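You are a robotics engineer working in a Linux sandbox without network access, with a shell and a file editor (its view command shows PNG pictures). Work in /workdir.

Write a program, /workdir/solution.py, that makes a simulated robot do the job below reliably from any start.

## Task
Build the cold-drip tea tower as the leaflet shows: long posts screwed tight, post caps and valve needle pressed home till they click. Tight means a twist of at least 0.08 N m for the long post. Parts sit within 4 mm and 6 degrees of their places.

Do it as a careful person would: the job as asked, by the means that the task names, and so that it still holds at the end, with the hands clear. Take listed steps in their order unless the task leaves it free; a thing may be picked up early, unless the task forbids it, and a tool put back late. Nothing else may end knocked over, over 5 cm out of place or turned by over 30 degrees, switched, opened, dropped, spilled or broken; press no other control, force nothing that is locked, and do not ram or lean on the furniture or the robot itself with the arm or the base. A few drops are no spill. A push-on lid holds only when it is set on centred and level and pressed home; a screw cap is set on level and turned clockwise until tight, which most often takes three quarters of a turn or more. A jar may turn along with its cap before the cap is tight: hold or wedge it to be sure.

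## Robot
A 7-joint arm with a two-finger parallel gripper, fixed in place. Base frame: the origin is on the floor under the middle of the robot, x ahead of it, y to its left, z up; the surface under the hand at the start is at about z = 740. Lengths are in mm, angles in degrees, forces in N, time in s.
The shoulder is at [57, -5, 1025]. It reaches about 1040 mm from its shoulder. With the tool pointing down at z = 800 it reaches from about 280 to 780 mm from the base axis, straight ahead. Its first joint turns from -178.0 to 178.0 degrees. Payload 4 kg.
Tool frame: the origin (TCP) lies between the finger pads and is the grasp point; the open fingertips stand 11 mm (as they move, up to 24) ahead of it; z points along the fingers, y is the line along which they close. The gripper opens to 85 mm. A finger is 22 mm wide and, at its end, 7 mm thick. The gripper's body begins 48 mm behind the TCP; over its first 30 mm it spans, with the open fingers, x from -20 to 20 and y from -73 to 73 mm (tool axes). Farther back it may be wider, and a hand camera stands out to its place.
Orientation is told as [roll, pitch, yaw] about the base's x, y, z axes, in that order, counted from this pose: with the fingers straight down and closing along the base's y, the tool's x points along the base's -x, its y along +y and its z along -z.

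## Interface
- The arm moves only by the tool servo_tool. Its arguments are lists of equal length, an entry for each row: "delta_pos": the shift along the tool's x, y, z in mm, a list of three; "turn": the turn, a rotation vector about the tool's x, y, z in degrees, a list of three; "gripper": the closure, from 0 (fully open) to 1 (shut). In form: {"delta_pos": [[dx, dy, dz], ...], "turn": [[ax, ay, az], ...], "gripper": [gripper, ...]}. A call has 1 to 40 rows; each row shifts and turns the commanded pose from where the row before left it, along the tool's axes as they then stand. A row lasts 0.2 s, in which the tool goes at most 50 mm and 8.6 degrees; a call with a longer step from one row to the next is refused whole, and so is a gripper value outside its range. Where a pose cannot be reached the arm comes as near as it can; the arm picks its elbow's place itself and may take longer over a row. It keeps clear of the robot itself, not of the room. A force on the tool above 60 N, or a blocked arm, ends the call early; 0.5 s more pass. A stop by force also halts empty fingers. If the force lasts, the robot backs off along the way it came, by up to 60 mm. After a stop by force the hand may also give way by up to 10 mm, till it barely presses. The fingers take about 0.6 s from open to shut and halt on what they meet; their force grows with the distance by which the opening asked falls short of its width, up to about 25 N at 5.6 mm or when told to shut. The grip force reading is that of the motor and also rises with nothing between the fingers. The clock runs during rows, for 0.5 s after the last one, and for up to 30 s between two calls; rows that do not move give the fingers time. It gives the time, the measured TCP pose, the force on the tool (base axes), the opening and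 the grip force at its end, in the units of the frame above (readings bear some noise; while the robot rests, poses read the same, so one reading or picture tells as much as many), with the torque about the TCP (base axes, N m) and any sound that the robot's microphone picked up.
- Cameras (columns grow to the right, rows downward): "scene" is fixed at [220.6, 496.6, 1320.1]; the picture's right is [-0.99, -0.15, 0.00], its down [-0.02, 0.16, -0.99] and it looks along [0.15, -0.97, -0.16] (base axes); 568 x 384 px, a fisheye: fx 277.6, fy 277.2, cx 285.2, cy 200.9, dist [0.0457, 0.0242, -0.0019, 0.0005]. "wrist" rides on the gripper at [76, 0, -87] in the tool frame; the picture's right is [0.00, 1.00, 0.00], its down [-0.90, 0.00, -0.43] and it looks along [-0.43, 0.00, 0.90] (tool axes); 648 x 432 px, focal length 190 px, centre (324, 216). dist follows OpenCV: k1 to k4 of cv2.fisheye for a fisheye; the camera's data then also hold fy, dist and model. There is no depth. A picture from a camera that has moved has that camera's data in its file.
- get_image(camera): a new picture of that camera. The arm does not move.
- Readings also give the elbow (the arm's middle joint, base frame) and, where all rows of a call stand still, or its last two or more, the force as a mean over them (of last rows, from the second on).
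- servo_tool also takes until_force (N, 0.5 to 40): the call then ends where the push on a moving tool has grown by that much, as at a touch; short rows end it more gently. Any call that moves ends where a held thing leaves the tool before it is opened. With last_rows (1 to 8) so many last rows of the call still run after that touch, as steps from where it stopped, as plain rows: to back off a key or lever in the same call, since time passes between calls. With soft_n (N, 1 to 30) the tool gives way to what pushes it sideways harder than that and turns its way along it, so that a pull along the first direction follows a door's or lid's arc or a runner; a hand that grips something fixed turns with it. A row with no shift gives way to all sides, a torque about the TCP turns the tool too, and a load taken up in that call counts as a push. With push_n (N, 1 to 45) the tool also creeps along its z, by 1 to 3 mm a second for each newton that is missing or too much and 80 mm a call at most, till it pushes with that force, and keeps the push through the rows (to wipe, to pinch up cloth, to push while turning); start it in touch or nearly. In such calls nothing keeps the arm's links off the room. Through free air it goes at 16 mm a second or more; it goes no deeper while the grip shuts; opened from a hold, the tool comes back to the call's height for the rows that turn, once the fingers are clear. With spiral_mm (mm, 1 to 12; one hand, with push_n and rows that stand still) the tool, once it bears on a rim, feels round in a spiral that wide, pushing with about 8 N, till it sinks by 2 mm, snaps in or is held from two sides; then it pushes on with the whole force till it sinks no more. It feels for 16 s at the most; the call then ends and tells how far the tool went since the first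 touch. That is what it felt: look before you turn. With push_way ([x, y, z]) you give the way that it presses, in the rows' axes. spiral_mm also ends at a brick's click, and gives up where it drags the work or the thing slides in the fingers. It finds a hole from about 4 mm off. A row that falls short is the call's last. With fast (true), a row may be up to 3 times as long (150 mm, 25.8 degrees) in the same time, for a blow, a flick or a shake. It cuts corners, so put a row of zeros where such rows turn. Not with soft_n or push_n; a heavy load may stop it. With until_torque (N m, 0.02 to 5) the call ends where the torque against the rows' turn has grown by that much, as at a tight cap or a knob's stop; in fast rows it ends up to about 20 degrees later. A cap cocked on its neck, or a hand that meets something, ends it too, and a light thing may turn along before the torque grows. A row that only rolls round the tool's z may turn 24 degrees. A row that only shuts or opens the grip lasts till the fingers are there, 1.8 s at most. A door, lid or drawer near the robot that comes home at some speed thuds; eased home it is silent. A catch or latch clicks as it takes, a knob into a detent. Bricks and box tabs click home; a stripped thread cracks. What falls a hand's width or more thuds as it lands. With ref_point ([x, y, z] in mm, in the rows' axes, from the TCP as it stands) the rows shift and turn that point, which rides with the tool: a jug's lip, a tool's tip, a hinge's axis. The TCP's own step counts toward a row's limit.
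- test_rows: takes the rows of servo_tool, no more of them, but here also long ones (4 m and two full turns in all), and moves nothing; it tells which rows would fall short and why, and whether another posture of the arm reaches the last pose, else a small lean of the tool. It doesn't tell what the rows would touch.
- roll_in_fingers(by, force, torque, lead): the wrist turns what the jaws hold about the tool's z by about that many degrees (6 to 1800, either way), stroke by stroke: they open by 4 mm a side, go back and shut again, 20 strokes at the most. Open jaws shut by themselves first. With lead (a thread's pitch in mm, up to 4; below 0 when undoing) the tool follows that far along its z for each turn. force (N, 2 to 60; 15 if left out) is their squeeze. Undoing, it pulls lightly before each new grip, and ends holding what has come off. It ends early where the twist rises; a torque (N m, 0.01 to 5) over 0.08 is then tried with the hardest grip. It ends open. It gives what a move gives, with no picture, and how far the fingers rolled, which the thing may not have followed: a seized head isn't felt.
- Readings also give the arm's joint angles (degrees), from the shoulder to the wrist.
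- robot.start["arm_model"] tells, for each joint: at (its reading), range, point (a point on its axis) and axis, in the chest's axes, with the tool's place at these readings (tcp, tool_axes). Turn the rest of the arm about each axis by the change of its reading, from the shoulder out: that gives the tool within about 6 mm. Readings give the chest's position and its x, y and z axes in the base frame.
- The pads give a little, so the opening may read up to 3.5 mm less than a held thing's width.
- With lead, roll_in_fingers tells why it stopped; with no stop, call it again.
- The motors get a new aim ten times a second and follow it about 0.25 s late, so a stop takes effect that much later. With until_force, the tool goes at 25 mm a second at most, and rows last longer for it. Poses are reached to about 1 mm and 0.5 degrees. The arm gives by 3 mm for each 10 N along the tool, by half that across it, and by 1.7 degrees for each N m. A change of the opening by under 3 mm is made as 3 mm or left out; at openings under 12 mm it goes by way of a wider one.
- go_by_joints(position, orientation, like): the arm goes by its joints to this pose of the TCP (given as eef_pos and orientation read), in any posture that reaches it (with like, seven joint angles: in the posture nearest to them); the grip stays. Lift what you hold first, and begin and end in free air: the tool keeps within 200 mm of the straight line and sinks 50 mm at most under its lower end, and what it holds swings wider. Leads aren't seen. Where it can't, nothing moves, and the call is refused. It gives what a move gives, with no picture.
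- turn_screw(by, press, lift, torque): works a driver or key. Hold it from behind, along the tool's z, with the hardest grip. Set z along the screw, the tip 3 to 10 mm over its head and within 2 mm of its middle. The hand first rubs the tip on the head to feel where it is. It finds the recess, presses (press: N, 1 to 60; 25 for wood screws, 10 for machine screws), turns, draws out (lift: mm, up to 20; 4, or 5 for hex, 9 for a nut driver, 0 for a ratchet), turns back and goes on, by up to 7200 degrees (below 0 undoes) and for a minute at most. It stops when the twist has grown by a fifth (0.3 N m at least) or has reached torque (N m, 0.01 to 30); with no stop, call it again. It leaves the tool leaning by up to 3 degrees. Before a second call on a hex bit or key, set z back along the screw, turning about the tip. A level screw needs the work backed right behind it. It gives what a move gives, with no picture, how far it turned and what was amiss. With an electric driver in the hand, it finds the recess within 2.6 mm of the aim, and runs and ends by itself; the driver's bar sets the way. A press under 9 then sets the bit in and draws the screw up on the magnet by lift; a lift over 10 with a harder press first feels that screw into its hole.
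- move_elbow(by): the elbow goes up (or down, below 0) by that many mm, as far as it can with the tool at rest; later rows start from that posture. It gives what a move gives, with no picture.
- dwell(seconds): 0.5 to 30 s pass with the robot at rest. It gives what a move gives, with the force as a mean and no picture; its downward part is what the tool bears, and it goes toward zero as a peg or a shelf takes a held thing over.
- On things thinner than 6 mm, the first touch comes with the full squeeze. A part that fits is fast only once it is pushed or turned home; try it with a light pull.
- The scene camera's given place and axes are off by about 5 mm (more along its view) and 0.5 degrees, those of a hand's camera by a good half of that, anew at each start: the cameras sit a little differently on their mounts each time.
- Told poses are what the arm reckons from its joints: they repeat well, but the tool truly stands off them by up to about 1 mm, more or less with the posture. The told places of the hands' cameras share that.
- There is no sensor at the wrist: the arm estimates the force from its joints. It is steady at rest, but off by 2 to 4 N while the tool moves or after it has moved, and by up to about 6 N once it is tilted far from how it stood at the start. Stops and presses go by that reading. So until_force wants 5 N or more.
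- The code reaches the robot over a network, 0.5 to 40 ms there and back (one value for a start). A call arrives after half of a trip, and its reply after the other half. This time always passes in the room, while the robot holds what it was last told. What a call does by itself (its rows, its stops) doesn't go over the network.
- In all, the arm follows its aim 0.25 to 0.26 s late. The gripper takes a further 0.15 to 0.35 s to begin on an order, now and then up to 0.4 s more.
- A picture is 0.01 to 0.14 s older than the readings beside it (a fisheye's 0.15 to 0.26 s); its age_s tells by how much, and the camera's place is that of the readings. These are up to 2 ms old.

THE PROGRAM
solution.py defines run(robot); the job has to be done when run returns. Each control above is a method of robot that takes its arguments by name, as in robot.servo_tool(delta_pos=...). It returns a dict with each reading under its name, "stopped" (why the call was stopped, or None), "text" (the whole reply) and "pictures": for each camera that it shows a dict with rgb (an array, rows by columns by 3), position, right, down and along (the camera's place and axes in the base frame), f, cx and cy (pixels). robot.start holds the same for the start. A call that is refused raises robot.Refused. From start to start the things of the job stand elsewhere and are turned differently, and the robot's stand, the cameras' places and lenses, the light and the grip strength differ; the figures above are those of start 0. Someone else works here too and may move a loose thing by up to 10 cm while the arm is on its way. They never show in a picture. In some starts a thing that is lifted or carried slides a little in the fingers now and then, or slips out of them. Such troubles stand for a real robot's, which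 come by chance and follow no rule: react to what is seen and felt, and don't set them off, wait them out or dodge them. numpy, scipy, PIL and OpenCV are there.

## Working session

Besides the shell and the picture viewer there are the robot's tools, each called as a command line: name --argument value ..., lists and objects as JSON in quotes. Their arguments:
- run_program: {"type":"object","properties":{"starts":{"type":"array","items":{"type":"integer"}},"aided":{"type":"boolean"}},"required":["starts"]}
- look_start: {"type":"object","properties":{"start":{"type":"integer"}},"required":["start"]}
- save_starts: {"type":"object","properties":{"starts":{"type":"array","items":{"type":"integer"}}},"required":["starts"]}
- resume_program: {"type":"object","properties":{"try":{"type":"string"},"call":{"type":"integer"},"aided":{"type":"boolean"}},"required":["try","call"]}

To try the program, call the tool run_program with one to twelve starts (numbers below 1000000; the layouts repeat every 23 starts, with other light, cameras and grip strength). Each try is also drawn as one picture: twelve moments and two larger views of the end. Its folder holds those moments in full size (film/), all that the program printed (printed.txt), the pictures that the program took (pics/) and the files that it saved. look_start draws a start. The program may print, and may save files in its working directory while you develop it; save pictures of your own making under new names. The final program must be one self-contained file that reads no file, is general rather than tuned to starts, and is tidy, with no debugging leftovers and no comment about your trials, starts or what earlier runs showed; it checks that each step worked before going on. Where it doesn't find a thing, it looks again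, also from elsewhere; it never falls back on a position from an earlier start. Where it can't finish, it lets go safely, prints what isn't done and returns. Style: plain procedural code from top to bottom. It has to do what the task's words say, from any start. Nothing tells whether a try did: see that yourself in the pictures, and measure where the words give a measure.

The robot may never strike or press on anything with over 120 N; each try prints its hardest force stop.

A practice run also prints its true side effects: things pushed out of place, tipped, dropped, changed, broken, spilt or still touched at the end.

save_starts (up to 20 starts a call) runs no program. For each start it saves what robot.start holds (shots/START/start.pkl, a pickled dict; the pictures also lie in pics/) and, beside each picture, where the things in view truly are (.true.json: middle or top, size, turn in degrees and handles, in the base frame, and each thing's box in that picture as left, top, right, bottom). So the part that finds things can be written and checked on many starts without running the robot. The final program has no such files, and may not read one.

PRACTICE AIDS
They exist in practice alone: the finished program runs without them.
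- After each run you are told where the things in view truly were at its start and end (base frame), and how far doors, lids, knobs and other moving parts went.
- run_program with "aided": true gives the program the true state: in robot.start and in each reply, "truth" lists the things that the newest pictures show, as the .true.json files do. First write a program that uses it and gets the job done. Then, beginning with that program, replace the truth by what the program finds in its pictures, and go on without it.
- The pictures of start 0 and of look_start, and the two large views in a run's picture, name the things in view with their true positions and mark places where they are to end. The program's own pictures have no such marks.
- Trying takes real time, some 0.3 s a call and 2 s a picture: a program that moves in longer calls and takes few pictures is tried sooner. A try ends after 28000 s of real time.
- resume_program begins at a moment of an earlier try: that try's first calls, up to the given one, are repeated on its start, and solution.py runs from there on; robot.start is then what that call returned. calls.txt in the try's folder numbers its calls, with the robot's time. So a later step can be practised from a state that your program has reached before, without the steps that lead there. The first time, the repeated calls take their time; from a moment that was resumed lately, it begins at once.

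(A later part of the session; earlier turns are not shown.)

run_program --starts '[96,99,104,111,112,114,115,116,117,118,120,123]' --aided true

```text
start 96: the program ran to its end; ended at 1239 s after 564 calls; force stops 0; side effects: none; picture: runs/049_start96/film.png
truly, at the start (base frame, mm): tower base middle [488.0, 11.0, 757.0], turned 103.0 degrees; short post middle [497.0, 390.0, 791.0], turned 97.0 degrees; short post middle [597.0, 402.0, 791.0], turned 97.0 degrees; shelf ring middle [399.0, 242.0, 747.0], turned 110.0 degrees; shelf ring middle [601.0, 242.0, 747.0], turned 161.0 degrees; glass carafe middle [554.0, -180.0, 779.0], turned 95.0 degrees; carafe funnel middle [790.0, -275.0, 748.0], turned -2.0 degrees; short leaf glass middle [529.0, -297.0, 767.0], turned -114.0 degrees; tall water glass middle [558.0, -448.0, 787.0], turned -8.0 degrees; stemmed leaf filter middle [323.0, -375.0, 777.0], turned -108.0 degrees; drip spreader middle [447.0, -296.0, 748.0], turned -107.0 degrees; ice grid middle [464.0, -157.0, 773.0], turned -96.0 degrees; wooden lid middle [367.0, -174.0, 748.0], turned 125.0 degrees; long post middle [492.0, 438.0, 827.0], turned 97.0 degrees; post cap middle [317.0, 70.0, 750.0], turned -14.0 degrees; long post middle [542.0, 444.0, 827.0], turned 97.0 degrees
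truly, at the end (base frame, mm): tower base middle [488.0, 11.0, 757.0], turned 103.0 degrees; short post middle [508.0, 74.0, 959.0], turned 75.0 degrees; short post middle [424.0, -4.0, 959.0], turned 59.0 degrees; shelf ring middle [489.0, 11.0, 987.0], turned 103.0 degrees; shelf ring middle [488.0, 12.0, 906.0], turned 103.0 degrees; glass carafe middle [489.0, 11.0, 803.0], turned 127.0 degrees; carafe funnel middle [489.0, 11.0, 843.0], turned 131.0 degrees; tall water glass middle [489.0, 10.0, 1003.0], turned 35.0 degrees; drip spreader middle [488.0, 10.0, 932.0], turned -64.0 degrees; ice grid middle [490.0, 11.0, 1031.0], turned -88.0 degrees; wooden lid middle [490.0, 10.0, 1052.0], turned 158.0 degrees; long post middle [424.0, -4.0, 845.0], turned 70.0 degrees; post cap middle [508.0, 74.0, 1005.0], turned -70.0 degrees; post cap middle [533.0, -37.0, 1005.0], turned 70.0 degrees; long post middle [508.0, 74.0, 845.0], turned 102.0 degrees; post cap middle [424.0, -4.0, 1005.0], turned 143.0 degrees
END done 20 cpu 82 time 1239.4 MB 430

start 99: the program ran to its end; ended at 1196 s after 544 calls; force stops 0; side effects: none; picture: runs/049_start99/film.png
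truly, at the start (base frame, mm): tower base middle [451.0, -78.0, 757.0], turned -91.0 degrees; short post middle [525.0, 294.0, 791.0], turned 97.0 degrees; short post middle [574.0, 300.0, 791.0], turned 97.0 degrees; short post middle [624.0, 305.0, 791.0], turned 97.0 degrees; shelf ring middle [349.0, 142.0, 747.0], turned 110.0 degrees; shelf ring middle [541.0, 142.0, 747.0], turned 160.0 degrees; glass carafe middle [659.0, -156.0, 779.0], turned 95.0 degrees; carafe funnel middle [441.0, -521.0, 748.0], turned 5.0 degrees; short leaf glass middle [676.0, -270.0, 776.0], turned -131.0 degrees; tall water glass middle [287.0, -198.0, 787.0], turned 67.0 degrees; stemmed leaf filter middle [385.0, -226.0, 777.0], turned -125.0 degrees; drip spreader middle [511.0, -248.0, 748.0], turned -57.0 degrees; ice grid middle [452.0, -438.0, 773.0], turned 167.0 degrees; wooden lid middle [303.0, -441.0, 748.0], turned 4.0 degrees; long post middle [519.0, 342.0, 827.0], turned 97.0 degrees; post cap middle [383.0, -297.0, 750.0], turned -41.0 degrees
truly, at the end (base frame, mm): tower base middle [450.0, -79.0, 757.0], turned -91.0 degrees; short post middle [416.0, -136.0, 959.0], turned 46.0 degrees; short post middle [516.0, -81.0, 959.0], turned 56.0 degrees; shelf ring middle [451.0, -80.0, 906.0], turned 29.0 degrees; shelf ring middle [450.0, -80.0, 987.0], turned 149.0 degrees; glass carafe middle [450.0, -80.0, 803.0], turned 47.0 degrees; short leaf glass middle [452.0, -80.0, 894.0], turned -117.0 degrees; tall water glass middle [452.0, -80.0, 1003.0], turned 96.0 degrees; stemmed leaf filter middle [452.0, -80.0, 910.0], turned -71.0 degrees; ice grid middle [452.0, -79.0, 1031.0], turned -154.0 degrees; wooden lid middle [451.0, -79.0, 1052.0], turned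 55.0 degrees; long post middle [416.0, -136.0, 845.0], turned 53.0 degrees; post cap middle [516.0, -81.0, 1005.0], turned -12.0 degrees; long post middle [516.0, -80.0, 845.0], turned 52.0 degrees; post cap middle [416.0, -136.0, 1005.0], turned -50.0 degrees; post cap middle [418.0, -22.0, 1005.0], turned -126.0 degrees
END done 20 cpu 71 time 1196.3 MB 410

start 104: the program ran to its end; ended at 1185 s after 533 calls; force stops 0; side effects: none; picture: runs/049_start104/film.png
truly, at the start (base frame, mm): tower base middle [514.0, -70.0, 757.0], turned -90.0 degrees; short post middle [441.0, 323.0, 791.0], turned 81.0 degrees; short post middle [491.0, 315.0, 791.0], turned 81.0 degrees; short post middle [540.0, 306.0, 791.0], turned 81.0 degrees; shelf ring middle [394.0, 166.0, 747.0], turned 109.0 degrees; shelf ring middle [591.0, 142.0, 747.0], turned 160.0 degrees; glass carafe middle [569.0, -255.0, 779.0], turned 171.0 degrees; carafe funnel middle [358.0, -2.0, 748.0], turned -83.0 degrees; short leaf glass middle [754.0, -162.0, 776.0], turned -2.0 degrees; tall water glass middle [590.0, -587.0, 787.0], turned 55.0 degrees; stemmed leaf filter middle [673.0, -128.0, 777.0], turned -32.0 degrees; drip spreader middle [810.0, -473.0, 748.0], turned -80.0 degrees; ice grid middle [416.0, -433.0, 773.0], turned -31.0 degrees; wooden lid middle [394.0, -245.0, 748.0], turned -35.0 degrees; long post middle [449.0, 370.0, 827.0], turned 81.0 degrees; post cap middle [472.0, -510.0, 750.0], turned 45.0 degrees
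truly, at the end (base frame, mm): tower base middle [514.0, -70.0, 757.0], turned -90.0 degrees; short post middle [481.0, -13.0, 959.0], turned 66.0 degrees; shelf ring middle [514.0, -71.0, 906.0], turned 31.0 degrees; shelf ring middle [515.0, -71.0, 987.0], turned 150.0 degrees; glass carafe middle [514.0, -70.0, 803.0], turned 136.0 degrees; carafe funnel middle [514.0, -70.0, 843.0], turned -46.0 degrees; short leaf glass middle [514.0, -71.0, 894.0], turned 4.0 degrees; tall water glass middle [515.0, -71.0, 1003.0], turned 95.0 degrees; drip spreader middle [514.0, -71.0, 932.0], turned -41.0 degrees; ice grid middle [515.0, -70.0, 1031.0], turned 8.0 degrees; wooden lid middle [515.0, -71.0, 1052.0], turned -3.0 degrees; long post middle [481.0, -13.0, 845.0], turned 73.0 degrees; post cap middle [581.0, -70.0, 1005.0], turned 93.0 degrees; long post middle [481.0, -127.0, 845.0], turned 56.0 degrees; post cap middle [481.0, -13.0, 1005.0], turned -166.0 degrees; long post middle [580.0, -70.0, 845.0], turned 36.0 degrees
END done 20 cpu 76 time 1184.9 MB 393

start 111: the program ran to its end; ended at 1189 s after 540 calls; force stops 0; side effects: none; picture: runs/049_start111/film.png
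truly, at the start (base frame, mm): tower base middle [537.0, 119.0, 757.0], turned -178.0 degrees; short post middle [337.0, 510.0, 791.0], turned 106.0 degrees; short post middle [385.0, 524.0, 791.0], turned 106.0 degrees; short post middle [433.0, 538.0, 791.0], turned 106.0 degrees; shelf ring middle [312.0, 284.0, 747.0], turned 10.0 degrees; shelf ring middle [517.0, 347.0, 747.0], turned 70.0 degrees; glass carafe middle [548.0, -37.0, 779.0], turned 81.0 degrees; carafe funnel middle [322.0, 122.0, 748.0], turned -148.0 degrees; short leaf glass middle [706.0, -143.0, 776.0], turned 31.0 degrees; tall water glass middle [323.0, -290.0, 787.0], turned 96.0 degrees; stemmed leaf filter middle [385.0, 34.0, 777.0], turned -28.0 degrees; drip spreader middle [313.0, -158.0, 748.0], turned -90.0 degrees; ice grid middle [441.0, -329.0, 773.0], turned -15.0 degrees; wooden lid middle [429.0, -78.0, 748.0], turned 105.0 degrees; long post middle [324.0, 556.0, 827.0], turned 106.0 degrees; post cap middle [470.0, -166.0, 750.0], turned 9.0 degrees
truly, at the end (base frame, mm): tower base middle [537.0, 119.0, 757.0], turned -178.0 degrees; short post middle [479.0, 150.0, 959.0], turned 84.0 degrees; short post middle [593.0, 154.0, 959.0], turned 83.0 degrees; shelf ring middle [537.0, 119.0, 906.0], turned -58.0 degrees; shelf ring middle [537.0, 119.0, 987.0], turned 62.0 degrees; glass carafe middle [537.0, 119.0, 803.0], turned 83.0 degrees; carafe funnel middle [537.0, 119.0, 843.0], turned -162.0 degrees; short leaf glass middle [538.0, 119.0, 894.0], turned 53.0 degrees; tall water glass middle [537.0, 118.0, 1003.0], turned 157.0 degrees; drip spreader middle [538.0, 119.0, 932.0], turned -150.0 degrees; ice grid middle [538.0, 119.0, 1031.0], turned 37.0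 degrees; wooden lid middle [538.0, 118.0, 1052.0], turned 131.0 degrees; long post middle [593.0, 153.0, 845.0], turned 89.0 degrees; post cap middle [593.0, 154.0, 1005.0], turned 40.0 degrees; long post middle [478.0, 150.0, 845.0], turned 104.0 degrees; post cap middle [479.0, 150.0, 1005.0], turned 27.0 degrees
END done 20 cpu 70 time 1188.8 MB 411

start 112: the program ran to its end; ended at 1438 s after 671 calls; force stops 0; side effects: none; picture: runs/049_start112/film.png
truly, at the start (base frame, mm): tower base middle [464.0, 130.0, 757.0], turned -90.0 degrees; short post middle [353.0, 483.0, 791.0], turned 94.0 degrees; short post middle [403.0, 486.0, 791.0], turned 94.0 degrees; short post middle [453.0, 489.0, 791.0], turned 94.0 degrees; shelf ring middle [349.0, 342.0, 747.0], turned 110.0 degrees; shelf ring middle [541.0, 342.0, 747.0], turned 160.0 degrees; glass carafe middle [642.0, 50.0, 779.0], turned 39.0 degrees; carafe funnel middle [424.0, -126.0, 748.0], turned 68.0 degrees; short leaf glass middle [745.0, -66.0, 776.0], turned -113.0 degrees; tall water glass middle [688.0, -242.0, 787.0], turned 48.0 degrees; stemmed leaf filter middle [322.0, -339.0, 777.0], turned -129.0 degrees; drip spreader middle [310.0, 80.0, 748.0], turned 153.0 degrees; ice grid middle [456.0, -37.0, 773.0], turned -20.0 degrees; wooden lid middle [327.0, -79.0, 748.0], turned 28.0 degrees; long post middle [350.0, 531.0, 827.0], turned 94.0 degrees; post cap middle [374.0, -283.0, 750.0], turned -79.0 degrees
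truly, at the end (base frame, mm): tower base middle [464.0, 130.0, 757.0], turned -90.0 degrees; short post middle [530.0, 130.0, 959.0], turned 69.0 degrees; short post middle [431.0, 187.0, 959.0], turned 94.0 degrees; shelf ring middle [464.0, 129.0, 987.0], turned 150.0 degrees; shelf ring middle [464.0, 130.0, 906.0], turned 151.0 degrees; glass carafe middle [464.0, 130.0, 803.0], turned 94.0 degrees; short leaf glass middle [465.0, 129.0, 894.0], turned -93.0 degrees; tall water glass middle [464.0, 128.0, 1003.0], turned 89.0 degrees; drip spreader middle [464.0, 129.0, 932.0], turned -121.0 degrees; ice grid middle [464.0, 128.0, 1031.0], turned 21.0 degrees; wooden lid middle [464.0, 128.0, 1052.0], turned 74.0 degrees; long post middle [530.0, 130.0, 845.0], turned 50.0 degrees; post cap middle [431.0, 72.0, 1005.0], turned -7.0 degrees; post cap middle [431.0, 187.0, 1005.0], turned 44.0 degrees; long post middle [431.0, 187.0, 845.0], turned 97.0 degrees; post cap middle [530.0, 130.0, 1005.0], turned 144.0 degrees
Trouble: the short post slipped out of the fingers
Trouble: the short post slipped out of the fingers
Trouble: the cap slipped out of the fingers
Trouble: the lid slipped out of the fingers
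END done 20 cpu 107 time 1438.3 MB 406

start 114: the program ran to its end; ended at 1168 s after 523 calls; force stops 0; side effects: none; picture: runs/049_start114/film.png
truly, at the start (base frame, mm): tower base middle [581.0, -79.0, 757.0], turned 89.0 degrees; short post middle [431.0, 312.0, 791.0], turned 80.0 degrees; short post middle [480.0, 304.0, 791.0], turned 80.0 degrees; short post middle [529.0, 296.0, 791.0], turned 80.0 degrees; shelf ring middle [421.0, 145.0, 747.0], turned 118.0 degrees; shelf ring middle [632.0, 161.0, 747.0], turned -7.0 degrees; glass carafe middle [656.0, -249.0, 779.0], turned 86.0 degrees; carafe funnel middle [343.0, -43.0, 748.0], turned -160.0 degrees; short leaf glass middle [695.0, -395.0, 776.0], turned 9.0 degrees; tall water glass middle [450.0, -351.0, 787.0], turned 9.0 degrees; stemmed leaf filter middle [361.0, -174.0, 777.0], turned 6.0 degrees; drip spreader middle [331.0, -508.0, 748.0], turned -128.0 degrees; ice grid middle [454.0, -265.0, 773.0], turned 29.0 degrees; wooden lid middle [365.0, -260.0, 748.0], turned 15.0 degrees; long post middle [439.0, 360.0, 827.0], turned 80.0 degrees; post cap middle [377.0, -372.0, 750.0], turned 151.0 degrees
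truly, at the end (base frame, mm): tower base middle [581.0, -79.0, 757.0], turned 89.0 degrees; short post middle [515.0, -78.0, 959.0], turned 55.0 degrees; short post middle [615.0, -23.0, 959.0], turned 65.0 degrees; shelf ring middle [581.0, -80.0, 906.0], turned 89.0 degrees; shelf ring middle [582.0, -79.0, 987.0], turned -31.0 degrees; glass carafe middle [581.0, -79.0, 803.0], turned 109.0 degrees; tall water glass middle [582.0, -80.0, 1003.0], turned 38.0 degrees; drip spreader middle [581.0, -80.0, 932.0], turned -80.0 degrees; ice grid middle [582.0, -80.0, 1031.0], turned 58.0 degrees; wooden lid middle [581.0, -80.0, 1052.0], turned 48.0 degrees; long post middle [515.0, -78.0, 845.0], turned 26.0 degrees; post cap middle [613.0, -137.0, 1005.0], turned 150.0 degrees; long post middle [615.0, -23.0, 845.0], turned 69.0 degrees; post cap middle [515.0, -78.0, 1005.0], turned -174.0 degrees; post cap middle [615.0, -23.0, 1005.0], turned 59.0 degrees; copper valve needle middle [582.0, -80.0, 1019.0], turned 28.0 degrees
END done 20 cpu 71 time 1167.7 MB 407

start 115: the program did not end by itself; ended at 531 s after 165 calls; force stops 0; side effects: dt shelf1 is still touched; picture: runs/049_start115/film.png
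truly, at the start (base frame, mm): tower base middle [523.0, -44.0, 757.0], turned -90.0 degrees; short post middle [465.0, 362.0, 791.0], turned 74.0 degrees; short post middle [513.0, 348.0, 791.0], turned 74.0 degrees; short post middle [561.0, 334.0, 791.0], turned 74.0 degrees; shelf ring middle [401.0, 168.0, 747.0], turned 111.0 degrees; shelf ring middle [627.0, 207.0, 747.0], turned 174.0 degrees; glass carafe middle [765.0, -150.0, 779.0], turned -96.0 degrees; carafe funnel middle [670.0, 52.0, 748.0], turned 20.0 degrees; short leaf glass middle [588.0, -520.0, 776.0], turned -136.0 degrees; tall water glass middle [801.0, -289.0, 787.0], turned 45.0 degrees; stemmed leaf filter middle [442.0, -525.0, 777.0], turned 58.0 degrees; drip spreader middle [464.0, -360.0, 748.0], turned 108.0 degrees; ice grid middle [531.0, -191.0, 773.0], turned 80.0 degrees; wooden lid middle [430.0, -258.0, 748.0], turned -175.0 degrees; long post middle [479.0, 408.0, 827.0], turned 74.0 degrees; post cap middle [672.0, -132.0, 750.0], turned 172.0 degrees
truly, at the end (base frame, mm): tower base middle [523.0, -45.0, 757.0], turned -90.0 degrees; short post middle [465.0, 362.0, 791.0], turned 74.0 degrees; short post middle [513.0, 348.0, 791.0], turned 74.0 degrees; short post middle [561.0, 334.0, 791.0], turned 74.0 degrees; shelf ring middle [401.0, 168.0, 747.0], turned 111.0 degrees; shelf ring middle [524.0, -44.0, 950.0], turned 150.0 degrees; glass carafe middle [524.0, -45.0, 803.0], turned 23.0 degrees; carafe funnel middle [524.0, -46.0, 843.0], turned 75.0 degrees; short leaf glass middle [588.0, -520.0, 776.0], turned -136.0 degrees; tall water glass middle [801.0, -289.0, 787.0], turned 45.0 degrees; stemmed leaf filter middle [442.0, -525.0, 777.0],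 turned 58.0 degrees; drip spreader middle [464.0, -360.0, 748.0], turned 108.0 degrees; ice grid middle [531.0, -191.0, 773.0], turned 80.0 degrees; wooden lid middle [430.0, -258.0, 748.0], turned -175.0 degrees; long post middle [491.0, 13.0, 845.0], turned 70.0 degrees; post cap middle [672.0, -132.0, 750.0], turned 172.0 degrees

start 116: the program ran to its end; ended at 1365 s after 618 calls; force stops 0; side effects: none; picture: runs/049_start116/film.png
truly, at the start (base frame, mm): tower base middle [564.0, 30.0, 757.0], turned -90.0 degrees; short post middle [464.0, 425.0, 791.0], turned 80.0 degrees; short post middle [514.0, 416.0, 791.0], turned 80.0 degrees; short post middle [563.0, 408.0, 791.0], turned 80.0 degrees; shelf ring middle [457.0, 251.0, 747.0], turned 107.0 degrees; shelf ring middle [683.0, 272.0, 747.0], turned -96.0 degrees; glass carafe middle [754.0, -55.0, 779.0], turned 149.0 degrees; carafe funnel middle [394.0, 88.0, 748.0], turned -172.0 degrees; short leaf glass middle [777.0, -176.0, 776.0], turned -109.0 degrees; tall water glass middle [654.0, -478.0, 770.0], turned 1.0 degrees; stemmed leaf filter middle [492.0, -170.0, 777.0], turned -22.0 degrees; drip spreader middle [453.0, -285.0, 748.0], turned -107.0 degrees; ice grid middle [743.0, -377.0, 773.0], turned -102.0 degrees; wooden lid middle [393.0, -158.0, 748.0], turned 91.0 degrees; long post middle [472.0, 472.0, 827.0], turned 80.0 degrees; post cap middle [605.0, -176.0, 750.0], turned -90.0 degrees
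truly, at the end (base frame, mm): tower base middle [564.0, 30.0, 757.0], turned -90.0 degrees; short post middle [532.0, 87.0, 959.0], turned 77.0 degrees; short post middle [532.0, -27.0, 959.0], turned 61.0 degrees; short post middle [631.0, 30.0, 959.0], turned 45.0 degrees; shelf ring middle [565.0, 30.0, 906.0], turned 150.0 degrees; shelf ring middle [565.0, 30.0, 987.0], turned -90.0 degrees; glass carafe middle [565.0, 30.0, 803.0], turned -145.0 degrees; carafe funnel middle [564.0, 30.0, 843.0], turned -176.0 degrees; short leaf glass middle [566.0, 30.0, 894.0], turned -88.0 degrees; tall water glass middle [564.0, 31.0, 1003.0], turned 15.0 degrees; drip spreader middle [566.0, 31.0, 932.0], turned -101.0 degrees; ice grid middle [565.0, 31.0, 1031.0], turned -67.0 degrees; wooden lid middle [565.0, 30.0, 1052.0], turned 121.0 degrees; long post middle [630.0, 30.0, 845.0], turned 36.0 degrees; post cap middle [532.0, 88.0, 1005.0], turned -37.0 degrees; long post middle [532.0, -27.0, 845.0], turned 66.0 degrees
Trouble: the funnel is not where it was
END done 20 cpu 102 time 1365.4 MB 438

start 117: the program ran to its end; ended at 1217 s after 527 calls; force stops 0; side effects: none; picture: runs/049_start117/film.png
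truly, at the start (base frame, mm): tower base middle [400.0, -91.0, 757.0], turned -180.0 degrees; short post middle [510.0, 320.0, 791.0], turned 80.0 degrees; short post middle [559.0, 312.0, 791.0], turned 80.0 degrees; short post middle [608.0, 303.0, 791.0], turned 80.0 degrees; shelf ring middle [344.0, 154.0, 747.0], turned 110.0 degrees; shelf ring middle [562.0, 177.0, 747.0], turned 179.0 degrees; glass carafe middle [577.0, -74.0, 779.0], turned -45.0 degrees; carafe funnel middle [567.0, -246.0, 748.0], turned -158.0 degrees; short leaf glass middle [700.0, -158.0, 776.0], turned -130.0 degrees; tall water glass middle [759.0, -318.0, 787.0], turned 64.0 degrees; stemmed leaf filter middle [304.0, -518.0, 777.0], turned -42.0 degrees; drip spreader middle [337.0, -432.0, 748.0], turned -140.0 degrees; ice grid middle [507.0, -586.0, 773.0], turned 117.0 degrees; wooden lid middle [330.0, -272.0, 748.0], turned 44.0 degrees; long post middle [518.0, 368.0, 827.0], turned 80.0 degrees; post cap middle [348.0, -354.0, 750.0], turned -6.0 degrees
truly, at the end (base frame, mm): tower base middle [401.0, -92.0, 757.0], turned -180.0 degrees; short post middle [344.0, -59.0, 959.0], turned 55.0 degrees; short post middle [458.0, -59.0, 959.0], turned 56.0 degrees; shelf ring middle [401.0, -92.0, 987.0], turned 60.0 degrees; shelf ring middle [401.0, -92.0, 906.0], turned 60.0 degrees; glass carafe middle [401.0, -91.0, 803.0], turned -65.0 degrees; carafe funnel middle [401.0, -91.0, 843.0], turned -138.0 degrees; short leaf glass middle [402.0, -93.0, 894.0], turned -130.0 degrees; tall water glass middle [401.0, -92.0, 1003.0], turned -1.0 degrees; drip spreader middle [402.0, -92.0, 932.0], turned -100.0 degrees; ice grid middle [401.0, -92.0, 1031.0], turned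 93.0 degrees; wooden lid middle [402.0, -92.0, 1052.0], turned 74.0 degrees; long post middle [344.0, -59.0, 845.0], turned 62.0 degrees; post cap middle [344.0, -59.0, 1005.0], turned -151.0 degrees; long post middle [401.0, -158.0, 845.0], turned 20.0 degrees; post cap middle [401.0, -158.0, 1005.0], turned -84.0 degrees
END done 20 cpu 78 time 1217.3 MB 413

start 118: the program ran to its end; ended at 1274 s after 575 calls; force stops 0; side effects: none; picture: runs/049_start118/film.png
truly, at the start (base frame, mm): tower base middle [581.0, -85.0, 757.0], turned -92.0 degrees; short post middle [456.0, 308.0, 791.0], turned 103.0 degrees; short post middle [505.0, 319.0, 791.0], turned 103.0 degrees; short post middle [554.0, 331.0, 791.0], turned 103.0 degrees; shelf ring middle [443.0, 134.0, 747.0], turned 111.0 degrees; shelf ring middle [638.0, 156.0, 747.0], turned 164.0 degrees; glass carafe middle [485.0, -257.0, 779.0], turned 8.0 degrees; carafe funnel middle [383.0, -40.0, 748.0], turned 131.0 degrees; short leaf glass middle [688.0, -249.0, 776.0], turned -61.0 degrees; tall water glass middle [692.0, -571.0, 787.0], turned -22.0 degrees; stemmed leaf filter middle [526.0, -499.0, 777.0], turned 129.0 degrees; drip spreader middle [376.0, -302.0, 748.0], turned -25.0 degrees; ice grid middle [806.0, -227.0, 773.0], turned -99.0 degrees; wooden lid middle [474.0, -416.0, 748.0], turned 77.0 degrees; long post middle [445.0, 354.0, 827.0], turned 103.0 degrees; post cap middle [391.0, -170.0, 750.0], turned 43.0 degrees
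truly, at the end (base frame, mm): tower base middle [581.0, -85.0, 757.0], turned -92.0 degrees; short post middle [546.0, -141.0, 959.0], turned 52.0 degrees; short post middle [550.0, -27.0, 959.0], turned 66.0 degrees; shelf ring middle [581.0, -86.0, 906.0], turned 148.0 degrees; shelf ring middle [581.0, -86.0, 987.0], turned 147.0 degrees; glass carafe middle [581.0, -86.0, 803.0], turned -24.0 degrees; carafe funnel middle [581.0, -87.0, 843.0], turned -166.0 degrees; short leaf glass middle [582.0, -86.0, 894.0], turned -49.0 degrees; tall water glass middle [582.0, -86.0, 1003.0], turned 25.0 degrees; drip spreader middle [583.0, -86.0, 932.0], turned 23.0 degrees; ice grid middle [582.0, -87.0, 1031.0], turned -91.0 degrees; wooden lid middle [581.0, -86.0, 1052.0], turned 115.0 degrees; long post middle [546.0, -141.0, 845.0], turned 53.0 degrees; post cap middle [550.0, -27.0, 1005.0], turned 110.0 degrees; long post middle [647.0, -88.0, 845.0], turned 57.0 degrees; post cap middle [546.0, -141.0, 1005.0], turned 13.0 degrees
Trouble: the spreader is not where it was
END done 20 cpu 87 time 1273.8 MB 393

start 120: the program ran to its end; ended at 1288 s after 579 calls; force stops 0; side effects: none; picture: runs/049_start120/film.png
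truly, at the start (base frame, mm): tower base middle [600.0, -22.0, 757.0], turned -88.0 degrees; short post middle [502.0, 361.0, 791.0], turned 85.0 degrees; short post middle [551.0, 356.0, 791.0], turned 85.0 degrees; short post middle [601.0, 351.0, 791.0], turned 85.0 degrees; shelf ring middle [503.0, 206.0, 747.0], turned 103.0 degrees; shelf ring middle [719.0, 208.0, 747.0], turned 161.0 degrees; glass carafe middle [841.0, -138.0, 779.0], turned 29.0 degrees; carafe funnel middle [604.0, -295.0, 748.0], turned -77.0 degrees; short leaf glass middle [563.0, -182.0, 776.0], turned -86.0 degrees; tall water glass middle [919.0, -256.0, 787.0], turned 125.0 degrees; stemmed leaf filter middle [435.0, -35.0, 777.0], turned 86.0 degrees; drip spreader middle [524.0, -295.0, 748.0], turned 83.0 degrees; ice grid middle [482.0, -422.0, 773.0], turned -69.0 degrees; wooden lid middle [423.0, -124.0, 748.0], turned -179.0 degrees; long post middle [506.0, 408.0, 827.0], turned 85.0 degrees; post cap middle [419.0, -192.0, 750.0], turned -122.0 degrees
truly, at the end (base frame, mm): tower base middle [601.0, -22.0, 757.0], turned -88.0 degrees; short post middle [570.0, -81.0, 959.0], turned 57.0 degrees; short post middle [565.0, 34.0, 959.0], turned 67.0 degrees; shelf ring middle [601.0, -23.0, 906.0], turned 152.0 degrees; shelf ring middle [600.0, -23.0, 987.0], turned -88.0 degrees; glass carafe middle [600.0, -21.0, 803.0], turned -112.0 degrees; carafe funnel middle [600.0, -22.0, 843.0], turned 75.0 degrees; short leaf glass middle [601.0, -22.0, 894.0], turned -34.0 degrees; tall water glass middle [600.0, -23.0, 1003.0], turned 157.0 degrees; drip spreader middle [601.0, -22.0, 932.0], turned 99.0 degrees; ice grid middle [600.0, -23.0, 1031.0], turned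 -86.0 degrees; wooden lid middle [600.0, -23.0, 1052.0], turned -162.0 degrees; long post middle [666.0, -20.0, 845.0], turned 43.0 degrees; post cap middle [565.0, 34.0, 1005.0], turned -48.0 degrees; long post middle [570.0, -80.0, 845.0], turned 62.0 degrees; post cap middle [570.0, -81.0, 1005.0], turned -124.0 degrees
Trouble: the cap slipped out of the fingers
END done 20 cpu 91 time 1288.2 MB 393

start 123: the program ran to its end; ended at 1257 s after 567 calls; force stops 0; side effects: none; picture: runs/049_start123/film.png
truly, at the start (base frame, mm): tower base middle [464.0, 80.0, 757.0], turned -90.0 degrees; short post middle [451.0, 440.0, 791.0], turned 99.0 degrees; short post middle [501.0, 448.0, 791.0], turned 99.0 degrees; short post middle [550.0, 456.0, 791.0], turned 99.0 degrees; shelf ring middle [349.0, 292.0, 747.0], turned 110.0 degrees; shelf ring middle [541.0, 292.0, 747.0], turned 160.0 degrees; glass carafe middle [619.0, 82.0, 779.0], turned -94.0 degrees; carafe funnel middle [496.0, -61.0, 748.0], turned 163.0 degrees; short leaf glass middle [437.0, -238.0, 767.0], turned -53.0 degrees; tall water glass middle [706.0, -164.0, 787.0], turned 154.0 degrees; stemmed leaf filter middle [341.0, -232.0, 777.0], turned 72.0 degrees; drip spreader middle [287.0, -145.0, 748.0], turned -129.0 degrees; ice grid middle [456.0, -396.0, 773.0], turned -63.0 degrees; wooden lid middle [645.0, -64.0, 748.0], turned 58.0 degrees; long post middle [444.0, 488.0, 827.0], turned 99.0 degrees; post cap middle [305.0, 136.0, 750.0], turned 31.0 degrees
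truly, at the end (base frame, mm): tower base middle [464.0, 80.0, 757.0], turned -90.0 degrees; short post middle [530.0, 80.0, 959.0], turned 75.0 degrees; short post middle [432.0, 138.0, 959.0], turned 90.0 degrees; shelf ring middle [465.0, 80.0, 987.0], turned 150.0 degrees; shelf ring middle [464.0, 81.0, 906.0], turned 150.0 degrees; glass carafe middle [464.0, 81.0, 803.0], turned -45.0 degrees; short leaf glass middle [463.0, 82.0, 894.0], turned -144.0 degrees; tall water glass middle [463.0, 81.0, 1003.0], turned 178.0 degrees; stemmed leaf filter middle [464.0, 81.0, 910.0], turned 119.0 degrees; ice grid middle [464.0, 80.0, 1031.0], turned -8.0 degrees; wooden lid middle [464.0, 81.0, 1052.0], turned 72.0 degrees; post cap middle [431.0, 24.0, 1005.0], turned 106.0 degrees; long post middle [431.0, 138.0, 845.0], turned 91.0 degrees; post cap middle [530.0, 80.0, 1005.0], turned 17.0 degrees; long post middle [530.0, 80.0, 845.0], turned 64.0 degrees; post cap middle [432.0, 138.0, 1005.0], turned 157.0 degrees
END done 20 cpu 84 time 1257.0 MB 444
```

```bash
cd /workdir; ls runs | tail -20; ls runs/049_start115; tail -30 runs/049_start115/printed.txt; tail -10 runs/049_start115/calls.txt; tail -20 runs/049_start115/log.txt
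```

```text
046_start66
047_start66
048_start102
048_start104
048_start105
048_start96
048_start98
048_start99
049_start104
049_start111
049_start112
049_start114
049_start115
049_start116
049_start117
049_start118
049_start120
049_start123
049_start96
049_start99
calls.txt
ck_00.pkl
ck_01.pkl
ck_02.pkl
ck_03.pkl
ck_04.pkl
ck_05.pkl
film
film.png
log.txt
moves.txt
pics
printed.txt
solution.py
156 515.8 s servo_tool
157 515.8 s get_image
158 516.9 s servo_tool
159 522.0 s servo_tool
160 522.0 s get_image
161 523.7 s servo_tool
162 525.0 s servo_tool
163 527.0 s servo_tool
164 531.1 s servo_tool
165 531.2 s get_image
[135]   hover [ 0.42  0.51 -0.  ] 0.82
[138]   close [ 0.49 -0.41  0.  ] 0.87 off [ 0.19  0.17  0.15  0.24 -0.09 -0.07]
[139]   width 52.0
[139]   in hand [ 0.8   0.    0.16 -0.   -0.   -0.  ]
[143]   held [-0.34 -0.06  0.13  0.02 -0.08 -0.  ] 0.85 free [-0.58 -0.06  0.44  0.03 -0.48 -0.  ] 0.86
[143]   tower [-0.18  0.27 -0.22  0.04 -0.07 -0.03] 0.73
[143]   bearer [0.27 0.03] 0.57 [0.27 0.01] 0.61 
[146]     at 10 [ 0.11  0.36  0.07 -0.2   0.02 -0.16]
[148]     short -0.23 [ 0.11 -0.04] [-0.9, 0.9, 1.2] [0.04, 0.04, 0.1]
[152]   tower [-0.16  0.23 -0.17  0.04 -0.04 -0.01] 0.75
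[152]   bearer [0.12 0.35] 0.41 [-0.13  0.89] 0.44 
[152]   seated [ 0.18 -0.19] 0.82 off seat [ 0.33 -0.81]
[152] STEP 5 ring
[154]   tower [ 0.16 -0.04  0.44 -0.01 -0.1  -0.04] 0.82
[154]   tower [ 0.03  0.01  0.38 -0.02  0.03  0.01] 0.88
[154]   way [626.88 207.06 740.    -0.     0.  ] merit 19.0 open 72 tilt 0.0 terms [ 16.25 633.16 763.03  37.67  -0.     0.  ]
[157]   hover [ 0.32 -0.21  0.  ] 0.93
[160]   close [-0.15 -0.07  0.  ] 0.91 off [ 0.6   0.03 -0.47 -0.03 -0.03  0.03]
[161]   width 53.1
[161]   in hand [ 0.09  0.   -0.13 -0.   -0.    0.  ]
```

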